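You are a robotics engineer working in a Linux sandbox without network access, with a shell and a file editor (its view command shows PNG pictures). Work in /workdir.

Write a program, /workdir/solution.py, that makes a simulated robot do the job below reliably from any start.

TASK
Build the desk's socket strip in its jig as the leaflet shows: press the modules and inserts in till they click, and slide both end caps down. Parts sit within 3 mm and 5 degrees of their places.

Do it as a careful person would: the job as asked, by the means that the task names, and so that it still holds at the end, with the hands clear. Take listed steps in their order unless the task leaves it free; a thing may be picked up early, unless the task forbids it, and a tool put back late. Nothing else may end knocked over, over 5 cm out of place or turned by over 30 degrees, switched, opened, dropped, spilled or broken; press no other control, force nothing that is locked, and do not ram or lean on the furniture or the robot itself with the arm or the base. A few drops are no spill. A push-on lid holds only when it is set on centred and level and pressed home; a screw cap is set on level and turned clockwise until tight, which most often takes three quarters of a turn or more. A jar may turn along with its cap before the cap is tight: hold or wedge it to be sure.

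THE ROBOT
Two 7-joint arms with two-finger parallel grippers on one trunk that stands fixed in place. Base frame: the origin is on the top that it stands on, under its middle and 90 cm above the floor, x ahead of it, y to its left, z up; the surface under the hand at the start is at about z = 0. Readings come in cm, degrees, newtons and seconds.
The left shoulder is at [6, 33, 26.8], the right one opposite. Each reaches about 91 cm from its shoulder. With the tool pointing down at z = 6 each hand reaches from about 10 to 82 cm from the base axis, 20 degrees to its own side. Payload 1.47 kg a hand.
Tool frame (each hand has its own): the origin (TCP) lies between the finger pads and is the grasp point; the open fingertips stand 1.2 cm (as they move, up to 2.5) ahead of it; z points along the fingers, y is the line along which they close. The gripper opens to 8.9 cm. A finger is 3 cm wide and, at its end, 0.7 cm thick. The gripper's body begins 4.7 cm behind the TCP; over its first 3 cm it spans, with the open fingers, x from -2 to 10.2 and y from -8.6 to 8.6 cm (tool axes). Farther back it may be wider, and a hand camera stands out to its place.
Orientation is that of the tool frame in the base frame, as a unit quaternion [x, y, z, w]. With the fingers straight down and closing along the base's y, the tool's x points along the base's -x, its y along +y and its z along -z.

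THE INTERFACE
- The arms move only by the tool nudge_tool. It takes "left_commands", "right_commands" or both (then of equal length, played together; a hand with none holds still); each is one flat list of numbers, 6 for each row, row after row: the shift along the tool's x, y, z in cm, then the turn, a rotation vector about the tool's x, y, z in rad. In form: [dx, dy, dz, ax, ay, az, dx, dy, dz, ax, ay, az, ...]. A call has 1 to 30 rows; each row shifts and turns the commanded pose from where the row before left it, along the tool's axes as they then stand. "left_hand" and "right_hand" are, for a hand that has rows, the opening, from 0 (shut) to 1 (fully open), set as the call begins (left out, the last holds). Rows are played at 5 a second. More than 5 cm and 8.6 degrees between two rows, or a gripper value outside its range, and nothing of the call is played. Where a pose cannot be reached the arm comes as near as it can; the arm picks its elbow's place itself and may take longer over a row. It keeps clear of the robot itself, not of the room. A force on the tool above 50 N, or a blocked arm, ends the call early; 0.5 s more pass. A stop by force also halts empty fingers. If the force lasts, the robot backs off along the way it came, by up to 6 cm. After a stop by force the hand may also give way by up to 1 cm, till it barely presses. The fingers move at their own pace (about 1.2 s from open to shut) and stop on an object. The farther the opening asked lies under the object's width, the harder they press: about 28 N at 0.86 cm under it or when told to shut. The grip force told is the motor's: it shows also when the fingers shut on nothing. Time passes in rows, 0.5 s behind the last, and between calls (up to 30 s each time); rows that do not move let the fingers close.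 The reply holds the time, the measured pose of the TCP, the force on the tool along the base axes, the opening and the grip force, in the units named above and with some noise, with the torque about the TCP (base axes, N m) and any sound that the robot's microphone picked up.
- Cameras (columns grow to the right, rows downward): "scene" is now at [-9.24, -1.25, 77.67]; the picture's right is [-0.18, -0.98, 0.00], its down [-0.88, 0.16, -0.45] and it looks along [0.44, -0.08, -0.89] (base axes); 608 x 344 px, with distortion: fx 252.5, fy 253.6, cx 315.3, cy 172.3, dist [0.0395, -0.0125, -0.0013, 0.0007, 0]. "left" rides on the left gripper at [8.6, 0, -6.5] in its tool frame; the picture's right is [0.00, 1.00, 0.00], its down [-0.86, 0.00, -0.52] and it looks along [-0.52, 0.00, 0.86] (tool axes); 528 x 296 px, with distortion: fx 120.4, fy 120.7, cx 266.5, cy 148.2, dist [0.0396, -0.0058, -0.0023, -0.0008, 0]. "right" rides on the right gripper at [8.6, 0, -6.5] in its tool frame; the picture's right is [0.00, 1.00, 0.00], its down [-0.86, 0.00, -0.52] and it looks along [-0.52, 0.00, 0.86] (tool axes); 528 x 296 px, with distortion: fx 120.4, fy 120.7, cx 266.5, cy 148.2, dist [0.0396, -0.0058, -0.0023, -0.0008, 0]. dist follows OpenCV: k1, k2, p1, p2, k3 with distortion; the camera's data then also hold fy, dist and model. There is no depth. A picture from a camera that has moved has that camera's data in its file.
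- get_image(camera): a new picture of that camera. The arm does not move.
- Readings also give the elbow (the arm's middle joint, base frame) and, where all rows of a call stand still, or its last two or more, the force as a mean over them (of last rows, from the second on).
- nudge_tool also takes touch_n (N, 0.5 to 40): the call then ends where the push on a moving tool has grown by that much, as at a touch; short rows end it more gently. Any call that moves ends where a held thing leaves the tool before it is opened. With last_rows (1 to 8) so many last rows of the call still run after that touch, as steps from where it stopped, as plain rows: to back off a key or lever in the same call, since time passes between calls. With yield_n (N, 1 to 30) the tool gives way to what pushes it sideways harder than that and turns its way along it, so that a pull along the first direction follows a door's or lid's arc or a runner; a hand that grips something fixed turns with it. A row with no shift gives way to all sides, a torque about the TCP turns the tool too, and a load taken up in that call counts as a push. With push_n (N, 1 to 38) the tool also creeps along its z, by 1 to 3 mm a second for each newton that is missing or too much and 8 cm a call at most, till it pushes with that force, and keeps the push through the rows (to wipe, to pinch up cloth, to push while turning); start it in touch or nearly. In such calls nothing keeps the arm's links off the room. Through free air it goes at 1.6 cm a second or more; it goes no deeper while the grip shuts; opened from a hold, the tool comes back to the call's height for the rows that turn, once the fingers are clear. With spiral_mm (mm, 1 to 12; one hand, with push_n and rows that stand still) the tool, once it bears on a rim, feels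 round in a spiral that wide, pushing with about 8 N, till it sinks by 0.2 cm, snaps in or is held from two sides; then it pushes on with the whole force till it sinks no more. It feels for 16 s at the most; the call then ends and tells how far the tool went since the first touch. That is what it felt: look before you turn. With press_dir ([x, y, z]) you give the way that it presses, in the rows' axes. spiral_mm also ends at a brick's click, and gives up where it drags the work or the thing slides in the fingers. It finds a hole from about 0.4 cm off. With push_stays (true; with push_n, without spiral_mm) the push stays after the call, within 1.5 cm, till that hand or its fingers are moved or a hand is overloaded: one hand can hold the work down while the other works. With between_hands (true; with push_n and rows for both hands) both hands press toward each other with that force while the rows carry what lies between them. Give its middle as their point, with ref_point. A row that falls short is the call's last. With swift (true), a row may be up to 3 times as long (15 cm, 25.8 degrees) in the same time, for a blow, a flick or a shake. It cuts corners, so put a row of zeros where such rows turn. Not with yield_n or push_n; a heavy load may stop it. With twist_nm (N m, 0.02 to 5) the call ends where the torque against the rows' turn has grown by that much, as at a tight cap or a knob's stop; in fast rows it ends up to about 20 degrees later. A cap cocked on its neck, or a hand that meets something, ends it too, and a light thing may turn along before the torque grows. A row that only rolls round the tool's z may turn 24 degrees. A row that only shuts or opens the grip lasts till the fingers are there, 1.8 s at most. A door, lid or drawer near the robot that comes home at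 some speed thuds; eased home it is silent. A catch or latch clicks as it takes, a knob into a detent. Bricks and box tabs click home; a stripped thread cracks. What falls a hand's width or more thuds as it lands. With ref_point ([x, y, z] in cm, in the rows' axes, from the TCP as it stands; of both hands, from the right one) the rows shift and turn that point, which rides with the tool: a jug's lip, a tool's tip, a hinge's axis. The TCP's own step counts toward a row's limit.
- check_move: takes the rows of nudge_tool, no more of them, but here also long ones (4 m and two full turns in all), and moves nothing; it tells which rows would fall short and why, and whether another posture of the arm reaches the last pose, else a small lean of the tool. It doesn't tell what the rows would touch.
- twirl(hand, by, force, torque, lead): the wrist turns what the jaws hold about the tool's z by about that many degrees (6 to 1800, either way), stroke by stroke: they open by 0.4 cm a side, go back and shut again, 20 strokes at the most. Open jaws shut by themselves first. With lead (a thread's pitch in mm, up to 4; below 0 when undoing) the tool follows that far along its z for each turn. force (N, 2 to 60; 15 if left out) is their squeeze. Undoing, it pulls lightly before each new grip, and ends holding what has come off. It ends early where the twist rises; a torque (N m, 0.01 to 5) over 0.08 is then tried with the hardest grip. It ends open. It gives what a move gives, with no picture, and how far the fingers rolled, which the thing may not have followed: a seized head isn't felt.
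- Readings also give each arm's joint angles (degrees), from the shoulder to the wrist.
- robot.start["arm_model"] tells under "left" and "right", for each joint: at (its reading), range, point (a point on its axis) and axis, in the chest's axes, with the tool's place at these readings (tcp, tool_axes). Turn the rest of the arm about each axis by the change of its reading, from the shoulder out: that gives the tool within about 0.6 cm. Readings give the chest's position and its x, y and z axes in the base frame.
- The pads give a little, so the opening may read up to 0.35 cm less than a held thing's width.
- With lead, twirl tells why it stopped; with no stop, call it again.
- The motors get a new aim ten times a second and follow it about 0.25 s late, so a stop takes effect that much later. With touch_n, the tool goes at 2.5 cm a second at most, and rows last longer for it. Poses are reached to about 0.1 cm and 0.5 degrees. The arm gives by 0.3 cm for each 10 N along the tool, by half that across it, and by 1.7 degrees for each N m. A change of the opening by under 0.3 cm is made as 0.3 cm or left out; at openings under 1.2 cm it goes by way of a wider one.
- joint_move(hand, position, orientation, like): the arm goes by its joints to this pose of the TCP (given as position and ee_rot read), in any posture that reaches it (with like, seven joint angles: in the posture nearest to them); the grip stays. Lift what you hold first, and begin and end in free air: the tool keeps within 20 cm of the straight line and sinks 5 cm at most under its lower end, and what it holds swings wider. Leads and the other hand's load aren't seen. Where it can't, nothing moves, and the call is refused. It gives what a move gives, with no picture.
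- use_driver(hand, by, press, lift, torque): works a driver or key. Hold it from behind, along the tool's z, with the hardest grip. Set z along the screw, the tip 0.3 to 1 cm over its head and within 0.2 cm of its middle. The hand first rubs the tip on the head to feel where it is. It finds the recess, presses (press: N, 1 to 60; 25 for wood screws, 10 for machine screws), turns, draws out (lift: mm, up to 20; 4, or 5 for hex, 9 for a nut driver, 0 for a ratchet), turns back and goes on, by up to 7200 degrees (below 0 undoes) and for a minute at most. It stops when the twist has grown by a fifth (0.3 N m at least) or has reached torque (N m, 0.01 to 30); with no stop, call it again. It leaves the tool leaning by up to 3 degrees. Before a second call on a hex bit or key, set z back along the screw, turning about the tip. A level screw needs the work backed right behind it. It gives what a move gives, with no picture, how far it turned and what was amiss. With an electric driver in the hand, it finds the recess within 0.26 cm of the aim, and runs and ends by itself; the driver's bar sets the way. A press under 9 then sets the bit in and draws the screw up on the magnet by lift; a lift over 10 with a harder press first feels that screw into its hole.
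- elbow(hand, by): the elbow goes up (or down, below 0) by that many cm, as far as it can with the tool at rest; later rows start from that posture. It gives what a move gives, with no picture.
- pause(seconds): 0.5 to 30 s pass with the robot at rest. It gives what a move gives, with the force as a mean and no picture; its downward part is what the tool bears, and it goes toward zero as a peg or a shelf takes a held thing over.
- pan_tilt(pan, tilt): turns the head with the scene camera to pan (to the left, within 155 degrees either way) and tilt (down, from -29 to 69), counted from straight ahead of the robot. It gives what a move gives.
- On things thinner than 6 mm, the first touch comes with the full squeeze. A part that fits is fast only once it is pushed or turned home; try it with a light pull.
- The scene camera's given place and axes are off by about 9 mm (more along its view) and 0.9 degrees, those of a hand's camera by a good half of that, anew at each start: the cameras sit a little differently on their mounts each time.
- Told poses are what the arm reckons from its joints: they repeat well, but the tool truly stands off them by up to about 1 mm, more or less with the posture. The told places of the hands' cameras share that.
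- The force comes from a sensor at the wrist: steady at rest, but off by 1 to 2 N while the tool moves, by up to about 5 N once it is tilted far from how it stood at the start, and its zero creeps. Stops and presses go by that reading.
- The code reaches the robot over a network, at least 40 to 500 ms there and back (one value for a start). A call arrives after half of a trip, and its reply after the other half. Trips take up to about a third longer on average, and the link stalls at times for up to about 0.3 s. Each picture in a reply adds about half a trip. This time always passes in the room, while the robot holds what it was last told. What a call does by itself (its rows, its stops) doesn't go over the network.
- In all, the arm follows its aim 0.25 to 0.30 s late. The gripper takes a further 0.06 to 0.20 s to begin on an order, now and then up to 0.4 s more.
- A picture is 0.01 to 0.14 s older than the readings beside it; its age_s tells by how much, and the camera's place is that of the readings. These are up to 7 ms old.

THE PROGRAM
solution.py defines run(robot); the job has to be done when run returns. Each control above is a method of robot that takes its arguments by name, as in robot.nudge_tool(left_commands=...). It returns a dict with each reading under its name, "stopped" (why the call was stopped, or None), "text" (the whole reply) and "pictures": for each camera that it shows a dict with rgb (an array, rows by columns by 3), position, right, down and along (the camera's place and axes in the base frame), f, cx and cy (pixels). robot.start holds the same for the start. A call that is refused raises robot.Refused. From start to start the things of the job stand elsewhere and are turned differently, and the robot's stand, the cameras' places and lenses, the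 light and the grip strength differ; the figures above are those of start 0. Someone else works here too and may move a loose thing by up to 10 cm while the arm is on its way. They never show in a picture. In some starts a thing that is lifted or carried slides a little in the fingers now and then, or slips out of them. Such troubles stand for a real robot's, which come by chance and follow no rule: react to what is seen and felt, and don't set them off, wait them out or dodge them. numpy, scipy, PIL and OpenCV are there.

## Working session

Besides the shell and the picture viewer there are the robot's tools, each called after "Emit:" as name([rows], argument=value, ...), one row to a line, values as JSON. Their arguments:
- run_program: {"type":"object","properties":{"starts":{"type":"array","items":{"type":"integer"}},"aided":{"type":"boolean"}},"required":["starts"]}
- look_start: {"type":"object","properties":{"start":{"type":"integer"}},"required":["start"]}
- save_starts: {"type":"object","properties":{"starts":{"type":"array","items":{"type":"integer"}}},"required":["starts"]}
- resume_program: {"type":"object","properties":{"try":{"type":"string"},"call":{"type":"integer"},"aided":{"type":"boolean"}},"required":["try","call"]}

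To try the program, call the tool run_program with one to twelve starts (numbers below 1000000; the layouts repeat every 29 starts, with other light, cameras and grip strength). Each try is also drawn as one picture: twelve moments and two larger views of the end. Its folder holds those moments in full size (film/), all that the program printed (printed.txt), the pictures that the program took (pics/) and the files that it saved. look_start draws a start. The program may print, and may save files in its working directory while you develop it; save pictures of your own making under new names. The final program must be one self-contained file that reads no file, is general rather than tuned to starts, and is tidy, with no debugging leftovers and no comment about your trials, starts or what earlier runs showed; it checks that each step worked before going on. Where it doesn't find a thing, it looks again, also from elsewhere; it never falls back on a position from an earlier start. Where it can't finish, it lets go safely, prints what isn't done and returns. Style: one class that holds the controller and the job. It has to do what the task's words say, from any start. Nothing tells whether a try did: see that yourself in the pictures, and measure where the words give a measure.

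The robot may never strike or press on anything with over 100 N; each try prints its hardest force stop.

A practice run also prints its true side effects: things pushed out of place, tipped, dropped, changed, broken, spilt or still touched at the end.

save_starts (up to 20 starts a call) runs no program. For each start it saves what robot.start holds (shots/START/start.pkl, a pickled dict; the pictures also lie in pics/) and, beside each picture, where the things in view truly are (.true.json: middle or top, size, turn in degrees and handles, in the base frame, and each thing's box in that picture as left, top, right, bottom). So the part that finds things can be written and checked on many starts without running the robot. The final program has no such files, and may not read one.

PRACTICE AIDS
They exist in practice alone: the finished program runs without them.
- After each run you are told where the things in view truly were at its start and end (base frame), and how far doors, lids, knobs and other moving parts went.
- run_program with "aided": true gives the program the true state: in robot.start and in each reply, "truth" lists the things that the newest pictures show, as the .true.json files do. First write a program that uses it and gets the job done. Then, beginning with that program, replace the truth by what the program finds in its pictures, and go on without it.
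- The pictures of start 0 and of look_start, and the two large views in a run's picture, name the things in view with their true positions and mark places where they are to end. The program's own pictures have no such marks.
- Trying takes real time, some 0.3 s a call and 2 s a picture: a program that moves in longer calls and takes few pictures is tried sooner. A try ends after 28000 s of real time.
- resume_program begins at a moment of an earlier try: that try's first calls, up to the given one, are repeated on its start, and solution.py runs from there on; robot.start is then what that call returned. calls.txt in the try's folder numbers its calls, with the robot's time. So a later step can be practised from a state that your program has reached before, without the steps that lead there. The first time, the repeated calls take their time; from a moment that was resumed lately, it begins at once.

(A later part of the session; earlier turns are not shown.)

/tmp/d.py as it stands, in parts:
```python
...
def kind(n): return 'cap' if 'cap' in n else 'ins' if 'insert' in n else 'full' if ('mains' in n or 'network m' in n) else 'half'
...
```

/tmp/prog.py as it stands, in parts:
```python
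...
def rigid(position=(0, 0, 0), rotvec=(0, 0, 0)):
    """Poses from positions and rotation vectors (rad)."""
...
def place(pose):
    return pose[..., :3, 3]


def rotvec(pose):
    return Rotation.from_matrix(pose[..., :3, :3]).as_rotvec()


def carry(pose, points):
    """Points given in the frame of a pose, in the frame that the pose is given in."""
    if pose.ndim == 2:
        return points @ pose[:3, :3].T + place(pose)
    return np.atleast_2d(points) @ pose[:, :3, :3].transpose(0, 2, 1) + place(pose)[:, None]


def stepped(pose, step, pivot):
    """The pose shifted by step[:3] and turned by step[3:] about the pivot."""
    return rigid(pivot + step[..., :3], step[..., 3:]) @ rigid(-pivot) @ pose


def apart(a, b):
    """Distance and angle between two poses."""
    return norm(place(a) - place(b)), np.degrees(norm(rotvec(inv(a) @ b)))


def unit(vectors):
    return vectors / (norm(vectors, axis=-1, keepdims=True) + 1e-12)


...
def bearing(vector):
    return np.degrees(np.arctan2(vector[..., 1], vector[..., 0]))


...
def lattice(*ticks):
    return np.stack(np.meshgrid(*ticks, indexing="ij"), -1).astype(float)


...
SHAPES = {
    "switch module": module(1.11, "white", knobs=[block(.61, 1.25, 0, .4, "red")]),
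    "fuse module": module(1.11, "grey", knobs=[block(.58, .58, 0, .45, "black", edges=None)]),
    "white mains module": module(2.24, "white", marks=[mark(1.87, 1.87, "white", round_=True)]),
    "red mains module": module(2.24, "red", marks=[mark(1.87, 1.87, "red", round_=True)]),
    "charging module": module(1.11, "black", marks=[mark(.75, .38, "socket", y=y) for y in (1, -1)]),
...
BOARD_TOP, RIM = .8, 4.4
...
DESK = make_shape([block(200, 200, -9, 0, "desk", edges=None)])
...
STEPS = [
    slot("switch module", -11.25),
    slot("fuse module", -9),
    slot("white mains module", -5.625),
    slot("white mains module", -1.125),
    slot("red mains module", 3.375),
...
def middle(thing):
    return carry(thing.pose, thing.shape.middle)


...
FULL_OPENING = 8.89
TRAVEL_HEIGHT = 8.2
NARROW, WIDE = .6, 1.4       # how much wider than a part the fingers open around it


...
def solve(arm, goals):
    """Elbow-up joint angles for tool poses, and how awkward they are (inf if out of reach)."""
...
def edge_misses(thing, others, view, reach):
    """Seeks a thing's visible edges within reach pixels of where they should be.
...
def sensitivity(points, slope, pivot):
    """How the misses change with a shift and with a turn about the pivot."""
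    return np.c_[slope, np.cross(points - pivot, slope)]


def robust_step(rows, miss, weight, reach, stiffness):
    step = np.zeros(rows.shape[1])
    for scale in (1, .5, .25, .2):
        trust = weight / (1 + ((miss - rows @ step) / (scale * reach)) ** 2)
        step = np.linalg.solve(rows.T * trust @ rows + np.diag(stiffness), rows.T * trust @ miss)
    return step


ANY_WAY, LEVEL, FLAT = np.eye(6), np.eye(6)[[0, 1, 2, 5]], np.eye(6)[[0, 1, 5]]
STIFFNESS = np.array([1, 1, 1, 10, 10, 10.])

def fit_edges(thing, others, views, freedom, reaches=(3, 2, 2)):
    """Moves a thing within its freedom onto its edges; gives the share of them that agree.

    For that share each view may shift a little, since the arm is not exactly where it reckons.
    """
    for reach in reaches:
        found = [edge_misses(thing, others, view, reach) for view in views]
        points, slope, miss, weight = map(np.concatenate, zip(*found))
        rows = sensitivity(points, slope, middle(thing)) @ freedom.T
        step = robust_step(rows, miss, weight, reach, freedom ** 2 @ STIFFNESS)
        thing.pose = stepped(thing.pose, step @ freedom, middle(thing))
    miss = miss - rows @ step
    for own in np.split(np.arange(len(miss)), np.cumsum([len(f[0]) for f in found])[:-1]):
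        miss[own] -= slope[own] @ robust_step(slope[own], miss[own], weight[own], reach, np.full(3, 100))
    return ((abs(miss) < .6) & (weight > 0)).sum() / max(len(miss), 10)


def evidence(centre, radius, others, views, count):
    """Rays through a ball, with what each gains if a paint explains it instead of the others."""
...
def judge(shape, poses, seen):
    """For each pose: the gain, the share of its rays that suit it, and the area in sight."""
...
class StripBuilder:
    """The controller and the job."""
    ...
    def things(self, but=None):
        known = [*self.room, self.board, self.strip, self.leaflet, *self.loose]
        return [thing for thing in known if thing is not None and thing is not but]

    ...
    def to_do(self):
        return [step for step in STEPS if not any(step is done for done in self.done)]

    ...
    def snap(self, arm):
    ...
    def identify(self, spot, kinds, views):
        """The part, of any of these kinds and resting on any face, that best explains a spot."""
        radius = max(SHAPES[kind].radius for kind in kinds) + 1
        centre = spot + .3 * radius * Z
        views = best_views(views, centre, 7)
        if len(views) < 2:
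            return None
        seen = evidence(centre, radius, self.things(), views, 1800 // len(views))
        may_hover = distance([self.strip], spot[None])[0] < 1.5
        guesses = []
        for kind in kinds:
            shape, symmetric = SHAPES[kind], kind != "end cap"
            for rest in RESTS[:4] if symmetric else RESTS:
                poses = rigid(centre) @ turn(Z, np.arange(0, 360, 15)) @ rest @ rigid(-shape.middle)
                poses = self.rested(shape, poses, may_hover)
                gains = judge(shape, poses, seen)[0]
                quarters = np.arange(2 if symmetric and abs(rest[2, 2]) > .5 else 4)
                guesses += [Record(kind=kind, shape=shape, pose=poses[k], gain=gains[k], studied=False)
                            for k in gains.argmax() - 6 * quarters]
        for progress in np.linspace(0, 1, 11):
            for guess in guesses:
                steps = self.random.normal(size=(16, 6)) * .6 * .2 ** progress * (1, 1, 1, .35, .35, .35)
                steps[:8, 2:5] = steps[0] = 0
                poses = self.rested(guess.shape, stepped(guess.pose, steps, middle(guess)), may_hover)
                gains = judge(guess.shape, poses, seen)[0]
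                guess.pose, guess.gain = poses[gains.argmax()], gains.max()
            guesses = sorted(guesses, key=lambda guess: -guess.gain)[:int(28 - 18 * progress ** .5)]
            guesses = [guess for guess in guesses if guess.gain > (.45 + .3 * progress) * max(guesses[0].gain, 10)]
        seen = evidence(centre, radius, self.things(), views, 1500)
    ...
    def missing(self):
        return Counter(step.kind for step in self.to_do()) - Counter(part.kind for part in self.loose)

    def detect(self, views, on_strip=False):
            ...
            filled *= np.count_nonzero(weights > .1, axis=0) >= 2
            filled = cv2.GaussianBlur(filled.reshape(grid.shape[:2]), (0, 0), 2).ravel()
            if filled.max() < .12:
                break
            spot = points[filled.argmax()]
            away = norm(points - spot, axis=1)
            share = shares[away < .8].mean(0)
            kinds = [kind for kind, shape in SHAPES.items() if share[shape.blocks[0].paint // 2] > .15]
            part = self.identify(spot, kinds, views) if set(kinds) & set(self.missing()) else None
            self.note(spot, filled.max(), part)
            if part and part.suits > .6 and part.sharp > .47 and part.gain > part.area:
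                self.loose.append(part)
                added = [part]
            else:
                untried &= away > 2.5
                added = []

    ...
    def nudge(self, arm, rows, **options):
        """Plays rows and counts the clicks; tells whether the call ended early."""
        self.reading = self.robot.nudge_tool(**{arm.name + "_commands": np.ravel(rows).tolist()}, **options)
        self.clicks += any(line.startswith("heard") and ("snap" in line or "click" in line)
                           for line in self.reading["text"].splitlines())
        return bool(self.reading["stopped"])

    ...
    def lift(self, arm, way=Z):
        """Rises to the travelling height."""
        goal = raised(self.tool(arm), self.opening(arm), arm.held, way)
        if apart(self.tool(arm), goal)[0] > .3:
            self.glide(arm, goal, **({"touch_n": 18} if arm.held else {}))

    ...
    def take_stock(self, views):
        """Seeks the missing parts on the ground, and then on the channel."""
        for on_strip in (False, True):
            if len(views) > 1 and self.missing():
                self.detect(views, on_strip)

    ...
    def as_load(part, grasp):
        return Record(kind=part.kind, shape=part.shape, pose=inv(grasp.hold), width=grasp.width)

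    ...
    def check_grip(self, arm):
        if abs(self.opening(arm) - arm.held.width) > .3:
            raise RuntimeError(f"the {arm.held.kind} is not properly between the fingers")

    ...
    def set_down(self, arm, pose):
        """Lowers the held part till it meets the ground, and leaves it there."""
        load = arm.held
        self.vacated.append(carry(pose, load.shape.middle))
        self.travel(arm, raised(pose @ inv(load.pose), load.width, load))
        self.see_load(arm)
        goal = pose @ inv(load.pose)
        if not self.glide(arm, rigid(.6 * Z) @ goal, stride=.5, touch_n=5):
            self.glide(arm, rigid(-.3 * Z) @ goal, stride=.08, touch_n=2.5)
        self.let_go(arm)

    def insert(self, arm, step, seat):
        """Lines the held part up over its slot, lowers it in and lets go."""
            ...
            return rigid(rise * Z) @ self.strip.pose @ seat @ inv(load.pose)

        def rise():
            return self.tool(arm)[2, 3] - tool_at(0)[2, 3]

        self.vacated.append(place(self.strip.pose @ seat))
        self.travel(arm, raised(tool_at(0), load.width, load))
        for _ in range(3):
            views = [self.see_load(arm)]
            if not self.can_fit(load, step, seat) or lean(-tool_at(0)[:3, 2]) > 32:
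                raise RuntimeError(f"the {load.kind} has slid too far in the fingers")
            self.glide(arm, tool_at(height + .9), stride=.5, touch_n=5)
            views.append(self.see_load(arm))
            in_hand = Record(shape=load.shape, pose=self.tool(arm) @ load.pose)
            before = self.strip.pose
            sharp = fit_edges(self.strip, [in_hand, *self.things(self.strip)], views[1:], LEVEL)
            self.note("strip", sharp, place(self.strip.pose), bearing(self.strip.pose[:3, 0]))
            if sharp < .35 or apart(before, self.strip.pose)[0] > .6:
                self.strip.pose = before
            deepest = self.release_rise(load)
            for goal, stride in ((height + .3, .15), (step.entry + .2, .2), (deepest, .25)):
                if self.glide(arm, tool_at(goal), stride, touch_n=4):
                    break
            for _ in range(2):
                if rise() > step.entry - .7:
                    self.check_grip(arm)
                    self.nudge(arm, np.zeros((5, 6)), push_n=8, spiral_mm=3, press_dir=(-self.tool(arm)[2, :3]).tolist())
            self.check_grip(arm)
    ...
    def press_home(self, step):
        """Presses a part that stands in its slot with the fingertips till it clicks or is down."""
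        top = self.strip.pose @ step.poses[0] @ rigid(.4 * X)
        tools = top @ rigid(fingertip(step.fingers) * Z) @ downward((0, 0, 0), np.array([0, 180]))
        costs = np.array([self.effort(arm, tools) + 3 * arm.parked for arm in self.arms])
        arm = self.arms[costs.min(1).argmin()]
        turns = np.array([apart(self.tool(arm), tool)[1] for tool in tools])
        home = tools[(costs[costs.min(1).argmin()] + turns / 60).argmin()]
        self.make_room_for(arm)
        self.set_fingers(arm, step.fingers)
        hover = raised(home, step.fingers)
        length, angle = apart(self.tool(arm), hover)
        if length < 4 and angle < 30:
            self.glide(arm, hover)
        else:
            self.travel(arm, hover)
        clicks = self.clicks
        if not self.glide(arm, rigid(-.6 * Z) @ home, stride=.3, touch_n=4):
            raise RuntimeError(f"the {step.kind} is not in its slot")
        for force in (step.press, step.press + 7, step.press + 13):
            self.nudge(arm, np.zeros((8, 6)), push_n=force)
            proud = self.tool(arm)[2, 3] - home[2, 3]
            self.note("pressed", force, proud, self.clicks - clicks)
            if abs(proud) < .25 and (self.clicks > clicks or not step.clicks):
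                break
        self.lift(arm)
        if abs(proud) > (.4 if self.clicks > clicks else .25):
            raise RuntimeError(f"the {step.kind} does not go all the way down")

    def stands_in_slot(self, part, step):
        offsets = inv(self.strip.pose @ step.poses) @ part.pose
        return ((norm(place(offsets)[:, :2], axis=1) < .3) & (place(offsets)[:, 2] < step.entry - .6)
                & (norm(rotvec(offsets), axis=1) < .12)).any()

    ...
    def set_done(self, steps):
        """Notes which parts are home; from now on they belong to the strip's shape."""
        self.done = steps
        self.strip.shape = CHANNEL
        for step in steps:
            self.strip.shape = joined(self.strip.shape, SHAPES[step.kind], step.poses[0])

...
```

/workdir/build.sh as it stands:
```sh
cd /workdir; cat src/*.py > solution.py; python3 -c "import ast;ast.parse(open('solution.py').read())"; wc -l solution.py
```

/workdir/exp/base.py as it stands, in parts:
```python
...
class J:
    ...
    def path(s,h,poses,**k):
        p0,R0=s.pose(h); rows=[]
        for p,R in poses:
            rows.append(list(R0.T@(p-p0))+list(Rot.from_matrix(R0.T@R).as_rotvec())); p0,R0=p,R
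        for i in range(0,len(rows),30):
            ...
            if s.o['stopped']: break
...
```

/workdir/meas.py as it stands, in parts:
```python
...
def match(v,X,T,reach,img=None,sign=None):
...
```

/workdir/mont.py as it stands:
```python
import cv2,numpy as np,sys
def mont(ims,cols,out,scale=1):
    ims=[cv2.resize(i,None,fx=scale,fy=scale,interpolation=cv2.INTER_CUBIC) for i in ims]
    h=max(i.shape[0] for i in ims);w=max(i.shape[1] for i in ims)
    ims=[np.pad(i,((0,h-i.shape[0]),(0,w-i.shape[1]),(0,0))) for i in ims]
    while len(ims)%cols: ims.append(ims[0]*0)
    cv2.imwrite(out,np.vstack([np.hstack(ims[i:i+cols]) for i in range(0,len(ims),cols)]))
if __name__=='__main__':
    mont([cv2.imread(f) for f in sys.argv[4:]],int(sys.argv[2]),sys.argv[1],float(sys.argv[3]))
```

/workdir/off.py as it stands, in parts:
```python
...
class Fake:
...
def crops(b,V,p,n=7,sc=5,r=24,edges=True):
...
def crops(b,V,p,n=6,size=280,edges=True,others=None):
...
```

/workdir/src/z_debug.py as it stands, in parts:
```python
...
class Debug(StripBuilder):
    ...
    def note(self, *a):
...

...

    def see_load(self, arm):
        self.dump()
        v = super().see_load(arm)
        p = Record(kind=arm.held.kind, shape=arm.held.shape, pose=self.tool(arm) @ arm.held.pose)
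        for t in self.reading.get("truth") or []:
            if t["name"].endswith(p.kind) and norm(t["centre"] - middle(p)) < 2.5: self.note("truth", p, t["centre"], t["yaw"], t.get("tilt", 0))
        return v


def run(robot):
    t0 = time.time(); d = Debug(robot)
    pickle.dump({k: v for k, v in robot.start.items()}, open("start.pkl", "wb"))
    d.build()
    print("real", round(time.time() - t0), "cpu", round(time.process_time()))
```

View /workdir/runs/008_start26/film.png

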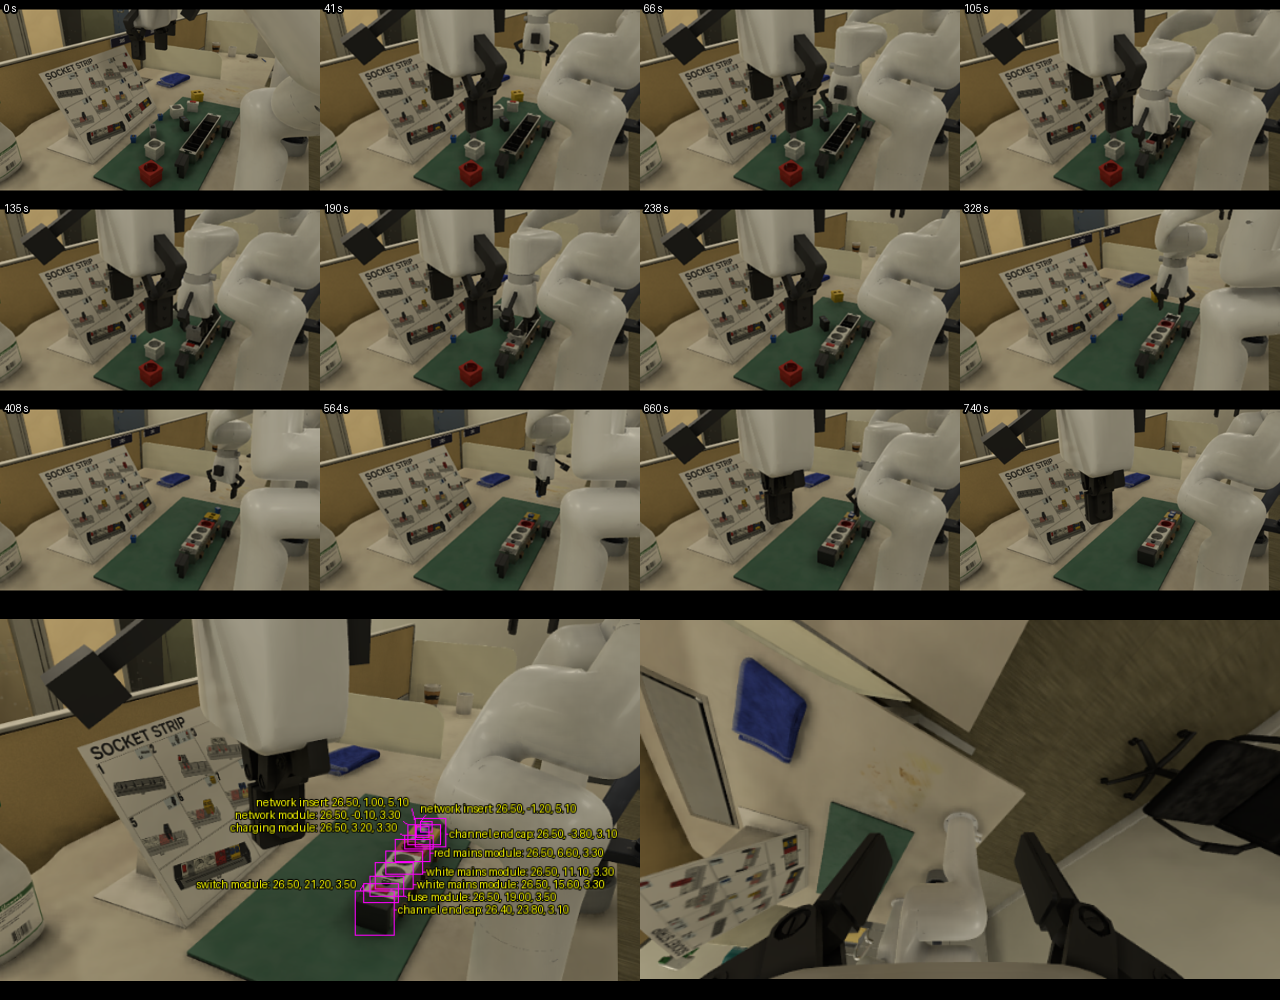

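```bash
cd /workdir && python3 - <<'E'
import re
def sub(f,a,b):
    s=open(f).read(); assert s.count(a)==1,(f,a,s.count(a)); open(f,'w').write(s.replace(a,b))
open('ed.py','w').write('''def sub(f,a,b):
    f='/workdir/src/'+{'a':'a_model','b':'b_see','c':'c_move','d':'d_job','z':'z_debug'}[f]+'.py'
    s=open(f).read(); assert s.count(a)==1,(f,a,s.count(a)); open(f,'w').write(s.replace(a,b))
def fun(f,name,new):
    import re
    f='/workdir/src/'+{'a':'a_model','b':'b_see','c':'c_move','d':'d_job','z':'z_debug'}[f]+'.py'
    L=open(f).read().split('\\n'); i=[k for k,l in enumerate(L) if re.match(r' *def '+name+r'\\(',l)]; assert len(i)==1,(name,i); i=i[0]
    ind=len(L[i])-len(L[i].lstrip()); j=i+1
    while j<len(L) and (not L[j].strip() or len(L[j])-len(L[j].lstrip())>ind): j+=1
    while not L[j-1].strip(): j-=1
    L[i:j]=new.strip('\\n').split('\\n') if new else []
    open(f,'w').write('\\n'.join(L))
''')
E
python3 - <<'E'
import sys; sys.path.insert(0,'/workdir')
from ed import *
fun('a','robust_step','''
def robust_step(rows, miss, weight, reach, stiffness, start=0):
    step = np.zeros(rows.shape[1]) + start
    for scale in (1, .5, .25, .2):
        trust = weight / (1 + ((miss - rows @ step) / (scale * reach)) ** 2)
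        step = np.linalg.solve(rows.T * trust @ rows + np.diag(stiffness), rows.T * trust @ miss)
    return step
''')
fun('a','fit_edges','''
def fit_edges(thing, others, views, freedom, reaches=(3, 2, 2), firmness=1):
    """Moves a thing within its freedom onto its edges; gives the share of them that agree.

    For that share each view may shift a little, since the arm is not exactly where it reckons.
    """
    start, pivot, step = thing.pose, middle(thing), np.zeros(len(freedom))
    for reach in reaches:
        found = [edge_misses(thing, others, view, reach) for view in views]
        points, slope, miss, weight = map(np.concatenate, zip(*found))
        rows = sensitivity(points, slope, middle(thing)) @ freedom.T
        miss = miss + rows @ step
        step = robust_step(rows, miss, weight, reach, firmness * freedom ** 2 @ STIFFNESS, step)
        thing.pose = stepped(start, step @ freedom, pivot)
    miss = miss - rows @ step
    for own in np.split(np.arange(len(miss)), np.cumsum([len(f[0]) for f in found])[:-1]):
        miss[own] -= slope[own] @ robust_step(slope[own], miss[own], weight[own], reach, np.full(3, 100))
    return ((abs(miss) < .6) & (weight > 0)).sum() / max(len(miss), 10)
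''')
sub('a',"ANY_WAY, LEVEL, FLAT = np.eye(6), np.eye(6)[[0, 1, 2, 5]], np.eye(6)[[0, 1, 5]]","ANY_WAY, LEVEL, FLAT, SHIFT = (np.eye(6)[list(ways)] for ways in (range(6), (0, 1, 2, 5), (0, 1, 5), range(3)))")
fun('b','see_load','''
    def see_load(self, arm):
        """Takes a picture of the held part and follows it if it has slid down or swung between the pads."""
        self.check_grip(arm)
        view, tool, load = self.snap(arm), self.tool(arm), arm.held
        expected = Record(shape=load.shape, pose=tool @ load.pose)
        closing, pinch = tool[:3, 1], carry(expected.pose, load.point)
        freedom = np.array([np.r_[unit(Z - closing * closing[2]), 0, 0, 0],
                            np.r_[np.cross(closing, middle(expected) - pinch), closing]])
        seen = evidence(middle(expected), load.shape.radius + 1.5, self.things(), [view], 1500)
        poses = stepped(expected.pose, lattice(np.arange(-1.5, .9, .15), np.arange(-.8, .9, .1)).reshape(-1, 2) @ freedom,
                        middle(expected))
        slid = Record(shape=load.shape, pose=poses[judge(load.shape, poses, seen)[0].argmax()])
        for guess, favour in ((expected, 1.15), (slid, 1)):
            sharp = fit_edges(guess, self.things(), [view], freedom)
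            guess.merit = favour * sharp * judge(load.shape, guess.pose[None], seen)[0][0]
            self.note("load", sharp, guess.merit, (place(inv(tool) @ guess.pose) - place(load.pose)), np.degrees(rotvec(inv(tool) @ guess.pose @ inv(load.pose)))[1])
        pose = inv(tool) @ max(expected, slid, key=lambda guess: guess.merit).pose
        shift, angle = apart(pose, load.pose)
        if shift > .25 or angle > 4:
            self.note("SLID", shift, angle)
            load.pose = pose
        return view
''')
sub('d',"pose=inv(grasp.hold), width=grasp.width)","pose=inv(grasp.hold), width=grasp.width, point=grasp.point)")
sub('d','''            before = self.strip.pose
            sharp = fit_edges(self.strip, [in_hand, *self.things(self.strip)], views[1:], LEVEL)
            self.note("strip", sharp, place(self.strip.pose), bearing(self.strip.pose[:3, 0]))
            if sharp < .35 or apart(before, self.strip.pose)[0] > .6:
                self.strip.pose = before
''','''            before = self.strip.pose
            sharp = fit_edges(self.strip, [in_hand, *self.things(self.strip)], [view], SHIFT, (2, 2), firmness=800)
            self.note("strip", sharp, place(self.strip.pose))
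            if sharp < .5:
                self.strip.pose = before
''')
sub('d',"            views = [self.see_load(arm)]\n","            self.see_load(arm)\n")
sub('d',"            views.append(self.see_load(arm))\n","            view = self.see_load(arm)\n")
sub('d','''        for force in (step.press, step.press + 7, step.press + 13):
            self.nudge(arm, np.zeros((8, 6)), push_n=force)
            proud = self.tool(arm)[2, 3] - home[2, 3]
            self.note("pressed", force, proud, self.clicks - clicks)
            if abs(proud) < .25 and (self.clicks > clicks or not step.clicks):
                break
        self.lift(arm)
''','''        for force, aside in ((7, 2), (step.press, 4), (step.press, 7), (step.press + 7, 7), (step.press + 12, 3)):
            # The arm bends sideways under the push; that is undone, and the part is kept off its neighbour's head.
            sideways = np.array(self.reading[arm.name + "_contact_force"]) * (1, 1, 0) + aside * top[:3, 0]
            rows = np.zeros((8, 6))
            rows[:2, :3] = GIVE * sideways @ self.tool(arm)[:3, :3] / 2
            self.nudge(arm, rows, push_n=force)
            proud = self.tool(arm)[2, 3] - home[2, 3]
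            self.note("pressed", force, proud, self.clicks - clicks)
            if abs(proud) < .2 and (self.clicks > clicks or not step.clicks):
                break
        self.lift(arm)
''')
sub('a',"TRAVEL_HEIGHT = 8.2\n","TRAVEL_HEIGHT = 8.2\nGIVE = .02                   # how far the hand yields sideways for each newton\n")
sub('b','''        centre = spot + .3 * radius * Z
''','''        centre = spot + .3 * radius * Z * (spot[2] < RIM)
''')
sub('b','''        for progress in np.linspace(0, 1, 11):
''','''        for step in [step for step in self.to_do()[:1] if may_hover and step.kind in kinds]:
            poses = rigid(np.outer(np.linspace(0, step.entry, 25), Z)) @ self.strip.pose @ step.poses[0]
            gains = judge(SHAPES[step.kind], poses, seen)[0]
            guesses.append(Record(kind=step.kind, shape=SHAPES[step.kind], pose=poses[gains.argmax()], studied=False))
        for progress in np.linspace(0, 1, 11):
''')
sub('b',"pose=poses[k], gain=gains[k], studied=False)","pose=poses[k], studied=False)")
sub('b','''            part = self.identify(spot, kinds, views) if''','''            kinds = list(self.missing()) if on_strip else kinds
            part = self.identify(spot, kinds, views) if''')
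E
cat >> off.py <<'E'
exec(open('/workdir/src/z_debug.py').read().split('class Spy')[0])
def many(f):
    out=[]
    with open(f,'rb') as h:
        while True:
            try: out.append(pickle.load(h))
            except EOFError: return out
class Run:
    """Replays pictures and states of a try."""
    def __init__(s,name):
        s.d=glob.glob(f'/workdir/runs/{name}')[0]; s.start=pickle.load(open(s.d+'/start.pkl','rb')); s.pics=many(s.d+'/pics.pkl'); s.states=many(s.d+'/states.pkl') if os.path.exists(s.d+'/states.pkl') else []
    def at(s,n):
        import copy
        r=Fake(s.start); b=StripBuilder(r); st=[x for k,x in s.states if k<=n]
        if st: vars(b).update(copy.deepcopy(st[-1])); b.room[0].shape=DESK
        for p in b.loose+[a.held for a in b.arms if a.held]: p.shape=SHAPES[p.kind]
        if st: b.set_done(STEPS[:len(b.done)])
        b.note=lambda *a: a[-1] is not None and print(*map(fmt,a)); return b
    def view(s,b,p):
        b.robot.p=p; b.reading=p['state']; arm=b.arms[p['hand']=='right']; v=b.snap(arm); v.arm=arm; v.n=p['n']; return v
    def views(s,b,a,z): return [s.view(b,p) for p in s.pics if a<=p['n']<=z]
E
cat > t6.py <<'E'
from off import *
R=Run('008_start18'); b=R.at(95); V=R.views(b,96,106); b.take_stock(V); print(b.missing(), [b.stands_in_slot(p,STEPS[1]) for p in b.loose if 'fuse' in p.kind])
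for nm in ('008_start26','008_start18'):
  R=Run(nm)
  for p in R.pics:
    if 'see_load' in p['tag']:
        b=R.at(p['n']); b.robot.p=p; b.reading=p['state']; arm=b.arms[p['hand']=='right']; arm.held.point=np.array([0,0,-.5])
        first=not (last+2>=p['n']) if 'last' in dir() and last<p['n'] else True
        if first: keep=arm.held.pose
        arm.held.pose=keep; last=p['n']; out=[]; b.note=lambda *a: out.append(' '.join(map(fmt,a))); b.see_load(arm); print(p['n'],arm.held.kind[:9],' | '.join(out))
E
python3 t6.py
```

```text
[26.52 13.61  5.9 ] 0.78 fuse module [26.46 14.17  3.88] yaw 75.2 lean 97 g/a 0.7 su 0.79 sh 0.28
[29.02 15.12  5.9 ] 0.19 fuse module [26.56 14.19  4.52] yaw -89.4 lean 0 g/a 1.2 su 0.87 sh 0.75
Counter() [np.True_]
54 switch mo load 0.67 24.83 [ 0.02 -0.    0.02] -2.03 | load 0.67 21.59 [ 0.02 -0.    0.02] -2.03
56 switch mo load 0.72 34.66 [ 0.01 -0.    0.01] -1.44 | load 0.72 30.14 [ 0.01 -0.    0.01] -1.44
79 fuse modu load 0.44 10.86 [ 0.01  0.   -0.05] -0.97 | load 0.44 9.44 [ 0.01  0.   -0.05] -0.97
81 fuse modu load 0.66 9.34 [ 0.01  0.   -0.03] -0.96 | load 0.66 8.12 [ 0.01  0.   -0.03] -0.99
104 white mai load 0.75 36.79 [0.   0.   0.04] -0.23 | load 0.75 31.99 [0.   0.   0.04] -0.23
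106 white mai load 0.68 34.13 [ 0.   -0.    0.05] -0.53 | load 0.68 29.68 [ 0.   -0.    0.05] -0.53
129 white mai load 0.82 44.92 [ 0.   -0.   -0.01] -0.58 | load 0.82 39.06 [ 0.   -0.   -0.01] -0.58
131 white mai load 0.73 32.65 [ 0.   -0.    0.01] -0.41 | load 0.73 28.39 [ 0.   -0.    0.01] -0.41
157 red mains load 0.68 78.09 [-0.   -0.    0.02] 0.19 | load 0.68 67.91 [-0.   -0.    0.02] 0.19
159 red mains load 0.65 73.52 [ 0.   -0.    0.04] -0.16 | load 0.65 63.93 [ 0.   -0.    0.04] -0.16
193 charging  load 0.95 32.49 [ 0.01 -0.    0.05] -1.16 | load 0.95 28.25 [ 0.01 -0.    0.05] -1.16
195 charging  load 0.87 9.26 [-0.02  0.    0.02] 2.33 | load 0.55 6.32 [0.23 0.   0.5 ] -45.86
217 network m load 0.70 70.98 [ 0. -0.  0.] -0.15 | load 0.70 61.72 [ 0. -0.  0.] -0.15
219 network m load 0.73 71.34 [ 0.02  0.   -0.07] -1.92 | load 0.73 62.03 [ 0.02  0.   -0.07] -1.92
243 network i load 0.55 7.62 [-0.06 -0.    0.18] 6.47 | load 0.55 6.63 [-0.06 -0.    0.18] 6.47 | SLID 0.19 6.47
245 network i load 0.82 12.21 [ 0.01 -0.   -0.05] -1.01 | load 0.82 10.62 [ 0.01 -0.   -0.05] -1.10
272 network i load 0.75 10.60 [-0.01 -0.   -0.  ] 1.02 | load 0.75 9.22 [-0.01 -0.   -0.  ] 1.02
274 network i load 0.91 11.84 [-0.  0. -0.] 0.50 | load 0.91 10.30 [-0.  0. -0.] 0.40
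298 network i load 0.70 6.45 [-0.01 -0.    0.02] 1.03 | load 0.70 5.56 [-0.01  0.    0.02] 0.89
300 network i load 0.90 14.20 [-0.01  0.    0.01] 1.12 | load 0.90 12.35 [-0.01  0.    0.01] 1.12
327 network i load 0.64 8.88 [-0.08 -0.   -0.14] 8.85 | load 0.54 6.40 [ 0.   -0.    0.35] -0.31 | SLID 0.16 8.85
329 network i load 0.67 8.19 [ 0.01  0.   -0.05] -1.78 | load 0.60 6.31 [-0.13  0.   -0.21] 9.99
356 network i load 0.70 6.12 [-0.01 -0.    0.01] 0.91 | load 0.70 5.32 [-0.01 -0.    0.01] 0.74
358 network i load 0.90 5.12 [-0.01  0.   -0.01] 0.79 | load 0.90 4.45 [-0.01  0.   -0.01] 0.79
396 end cap load 0.84 90.70 [0.02 0.   0.06] -2.08 | load 0.84 78.87 [0.02 0.   0.06] -2.08
398 end cap load 0.82 76.16 [0.02 0.   0.05] -2.00 | load 0.82 66.22 [0.02 0.   0.05] -2.00
431 end cap load 0.74 78.16 [ 0.    0.   -0.17] -0.20 | load 0.93 84.78 [-0.01  0.   -0.21] 0.63
433 end cap load 0.70 65.77 [ 0.   -0.   -0.03] -0.19 | load 0.70 57.19 [ 0.   -0.   -0.03] -0.19
54 switch mo load 0.62 34.96 [-0.01 -0.    0.05] 0.55 | load 0.62 30.40 [-0.01  0.    0.05] 0.55
56 switch mo load 0.66 28.34 [-0.01 -0.    0.1 ] 0.56 | load 0.66 24.64 [-0.01  0.    0.09] 0.60
79 fuse modu load 0.38 21.95 [-0.01  0.    0.04] 0.99 | load 0.38 19.09 [-0.01  0.    0.04] 1.05
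81 fuse modu load 0.57 25.82 [-0.   -0.   -0.16] 0.34 | load 0.54 21.38 [-0.   -0.   -0.16] 0.35
```

```bash
cd /workdir && cat > t7.py <<'E'
from off import *
R=Run(sys.argv[1]); out=[]
for p in R.pics:
    if p['n'] in map(int,sys.argv[2:]):
        b=R.at(p['n']); v=R.view(b,p); t=Record(shape=v.arm.held.shape,pose=b.tool(v.arm)@v.arm.held.pose)
        import off; off.best_views=lambda V,p,n:V
        out+=crops(b,[v],t,1,300,False)+crops(b,[v],t,1,300)
while len(out)%4: out.append(out[0]*0)
cv2.imwrite('/tmp/o.png',np.vstack([np.hstack(out[i:i+4]) for i in range(0,len(out),4)]))
E
python3 t7.py 008_start26 243 272 327 195 79 431
```

```text
(no output)
```

View /tmp/o.png

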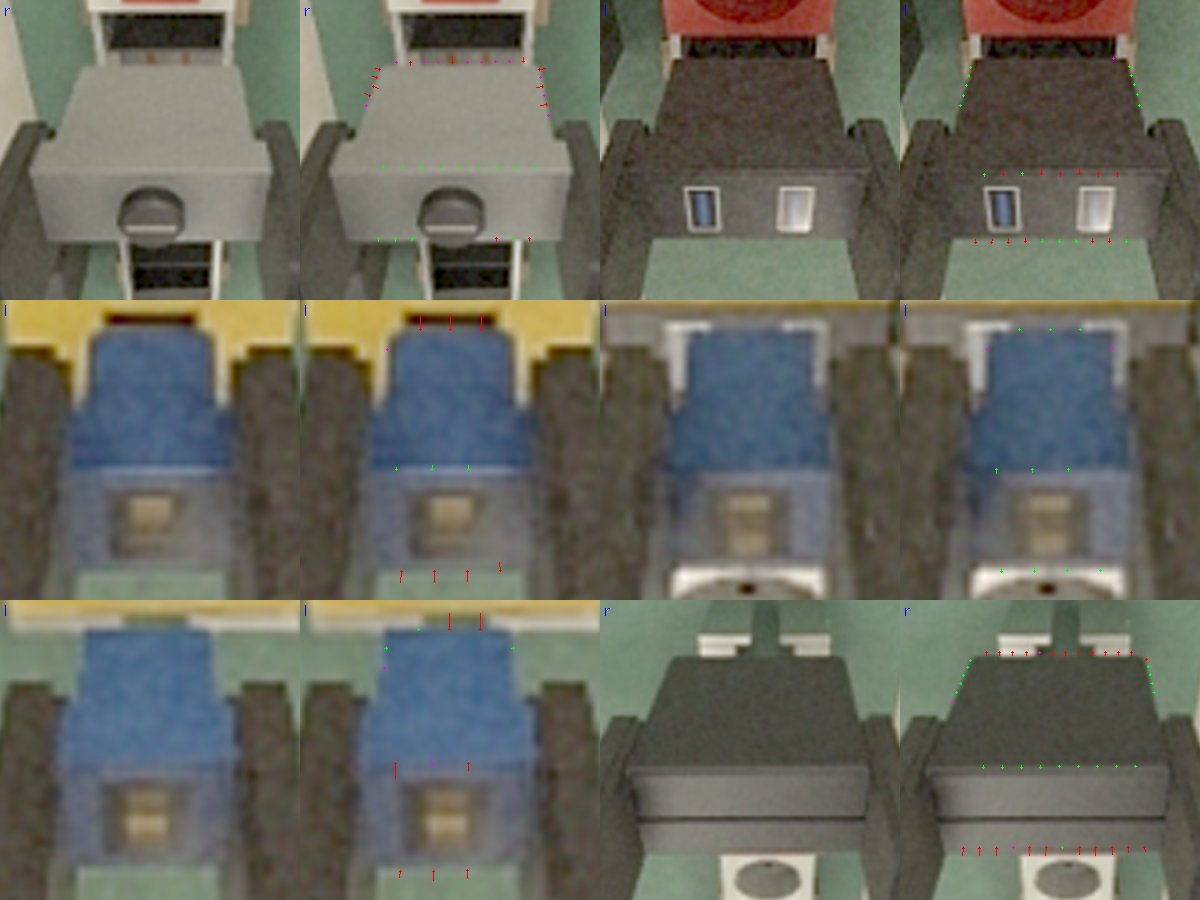

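```bash
cd /workdir && python3 - <<'E'
from ed import *
fun('b','see_load','''
    def see_load(self, arm):
        """Takes a picture of the held part and follows it if it has slid down or swung between the pads."""
        self.check_grip(arm)
        view, tool, load = self.snap(arm), self.tool(arm), arm.held
        expected, closing = tool @ load.pose, tool[:3, 1]
        centre, pinch = carry(expected, np.array([load.shape.middle, load.point]))
        freedom = np.array([np.r_[unit(Z - closing * closing[2]), 0, 0, 0], np.r_[np.cross(closing, centre - pinch), closing]])
        seen = evidence(centre, load.shape.radius + 1.5, self.things(), [view], 3000)
        slides = lattice(np.arange(-1.5, .9, .15), np.arange(-.8, .9, .1)).reshape(-1, 2)
        poses = stepped(expected, slides @ freedom, centre)
        guesses = [Record(shape=load.shape, pose=pose) for pose in (expected, poses[judge(load.shape, poses, seen)[0].argmax()])]
        for guess, favour in zip(guesses, (1.15, 1)):
            guess.sharp = favour * fit_edges(guess, self.things(), [view], freedom)
            guess.gain, old_gain = judge(load.shape, np.array([guess.pose, expected]), seen)[0]
        best = max(guesses, key=lambda guess: guess.gain * guess.sharp)
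        shift, angle = apart(best.pose, expected)
        self.note("load", best.sharp, best.gain, old_gain, (place(inv(tool) @ best.pose) - place(load.pose)), np.degrees(rotvec(inv(tool) @ best.pose @ inv(load.pose)))[1])
        if (shift > .25 or angle > 4) and best.gain > max(1.04 * old_gain, 2):
            self.note("SLID", shift, angle)
            load.pose = inv(tool) @ best.pose
        return view
''')
E
python3 t6.py | grep -E "netw|charg|fuse"; bash build.sh
cat > lg.sh <<'E'
# brief digest of logs
for d in "$@"; do echo "#### $d"; grep -E "SETBACK|SLID|^move|refused|^calib|gone" runs/$d/log.txt | cut -c1-${W:-170}; done
E
```

```text
[26.52 13.61  5.9 ] 0.78 fuse module [26.46 14.17  3.88] yaw 75.2 lean 97 g/a 0.7 su 0.79 sh 0.28
[29.02 15.12  5.9 ] 0.19 fuse module [26.56 14.19  4.52] yaw -89.4 lean 0 g/a 1.2 su 0.87 sh 0.75
79 fuse modu load 0.51 21.02 20.76 [ 0.01  0.   -0.05] -0.97
81 fuse modu load 0.76 13.28 12.86 [ 0.01  0.   -0.03] -0.96
193 charging  load 1.09 30.46 30.27 [ 0.01 -0.    0.05] -1.16
195 charging  load 1.00 8.93 8.66 [-0.02  0.    0.02] 2.33
217 network m load 0.81 87.58 87.79 [ 0. -0.  0.] -0.15
219 network m load 0.84 86.72 88.40 [ 0.02  0.   -0.07] -1.92
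243 network i load 0.63 12.33 13.11 [-0.06 -0.    0.18] 6.47
245 network i load 0.94 13.33 13.20 [ 0.01 -0.   -0.05] -1.01
272 network i load 0.86 12.64 12.73 [-0.01 -0.   -0.  ] 1.02
274 network i load 1.05 11.49 11.50 [-0.  0. -0.] 0.50
298 network i load 0.80 8.18 8.28 [-0.01 -0.    0.02] 1.03
300 network i load 1.03 13.39 13.42 [-0.01  0.    0.01] 1.12
327 network i load 0.73 11.90 13.01 [-0.08 -0.   -0.14] 8.85
329 network i load 0.77 10.66 10.17 [ 0.01  0.   -0.05] -1.78
356 network i load 0.80 7.10 7.21 [-0.01 -0.    0.01] 0.91
358 network i load 1.03 4.76 4.79 [-0.01  0.   -0.01] 0.79
79 fuse modu load 0.44 49.39 48.82 [-0.01  0.    0.04] 0.99
81 fuse modu load 0.65 39.99 38.11 [-0.   -0.   -0.16] 0.34
1489 solution.py
```

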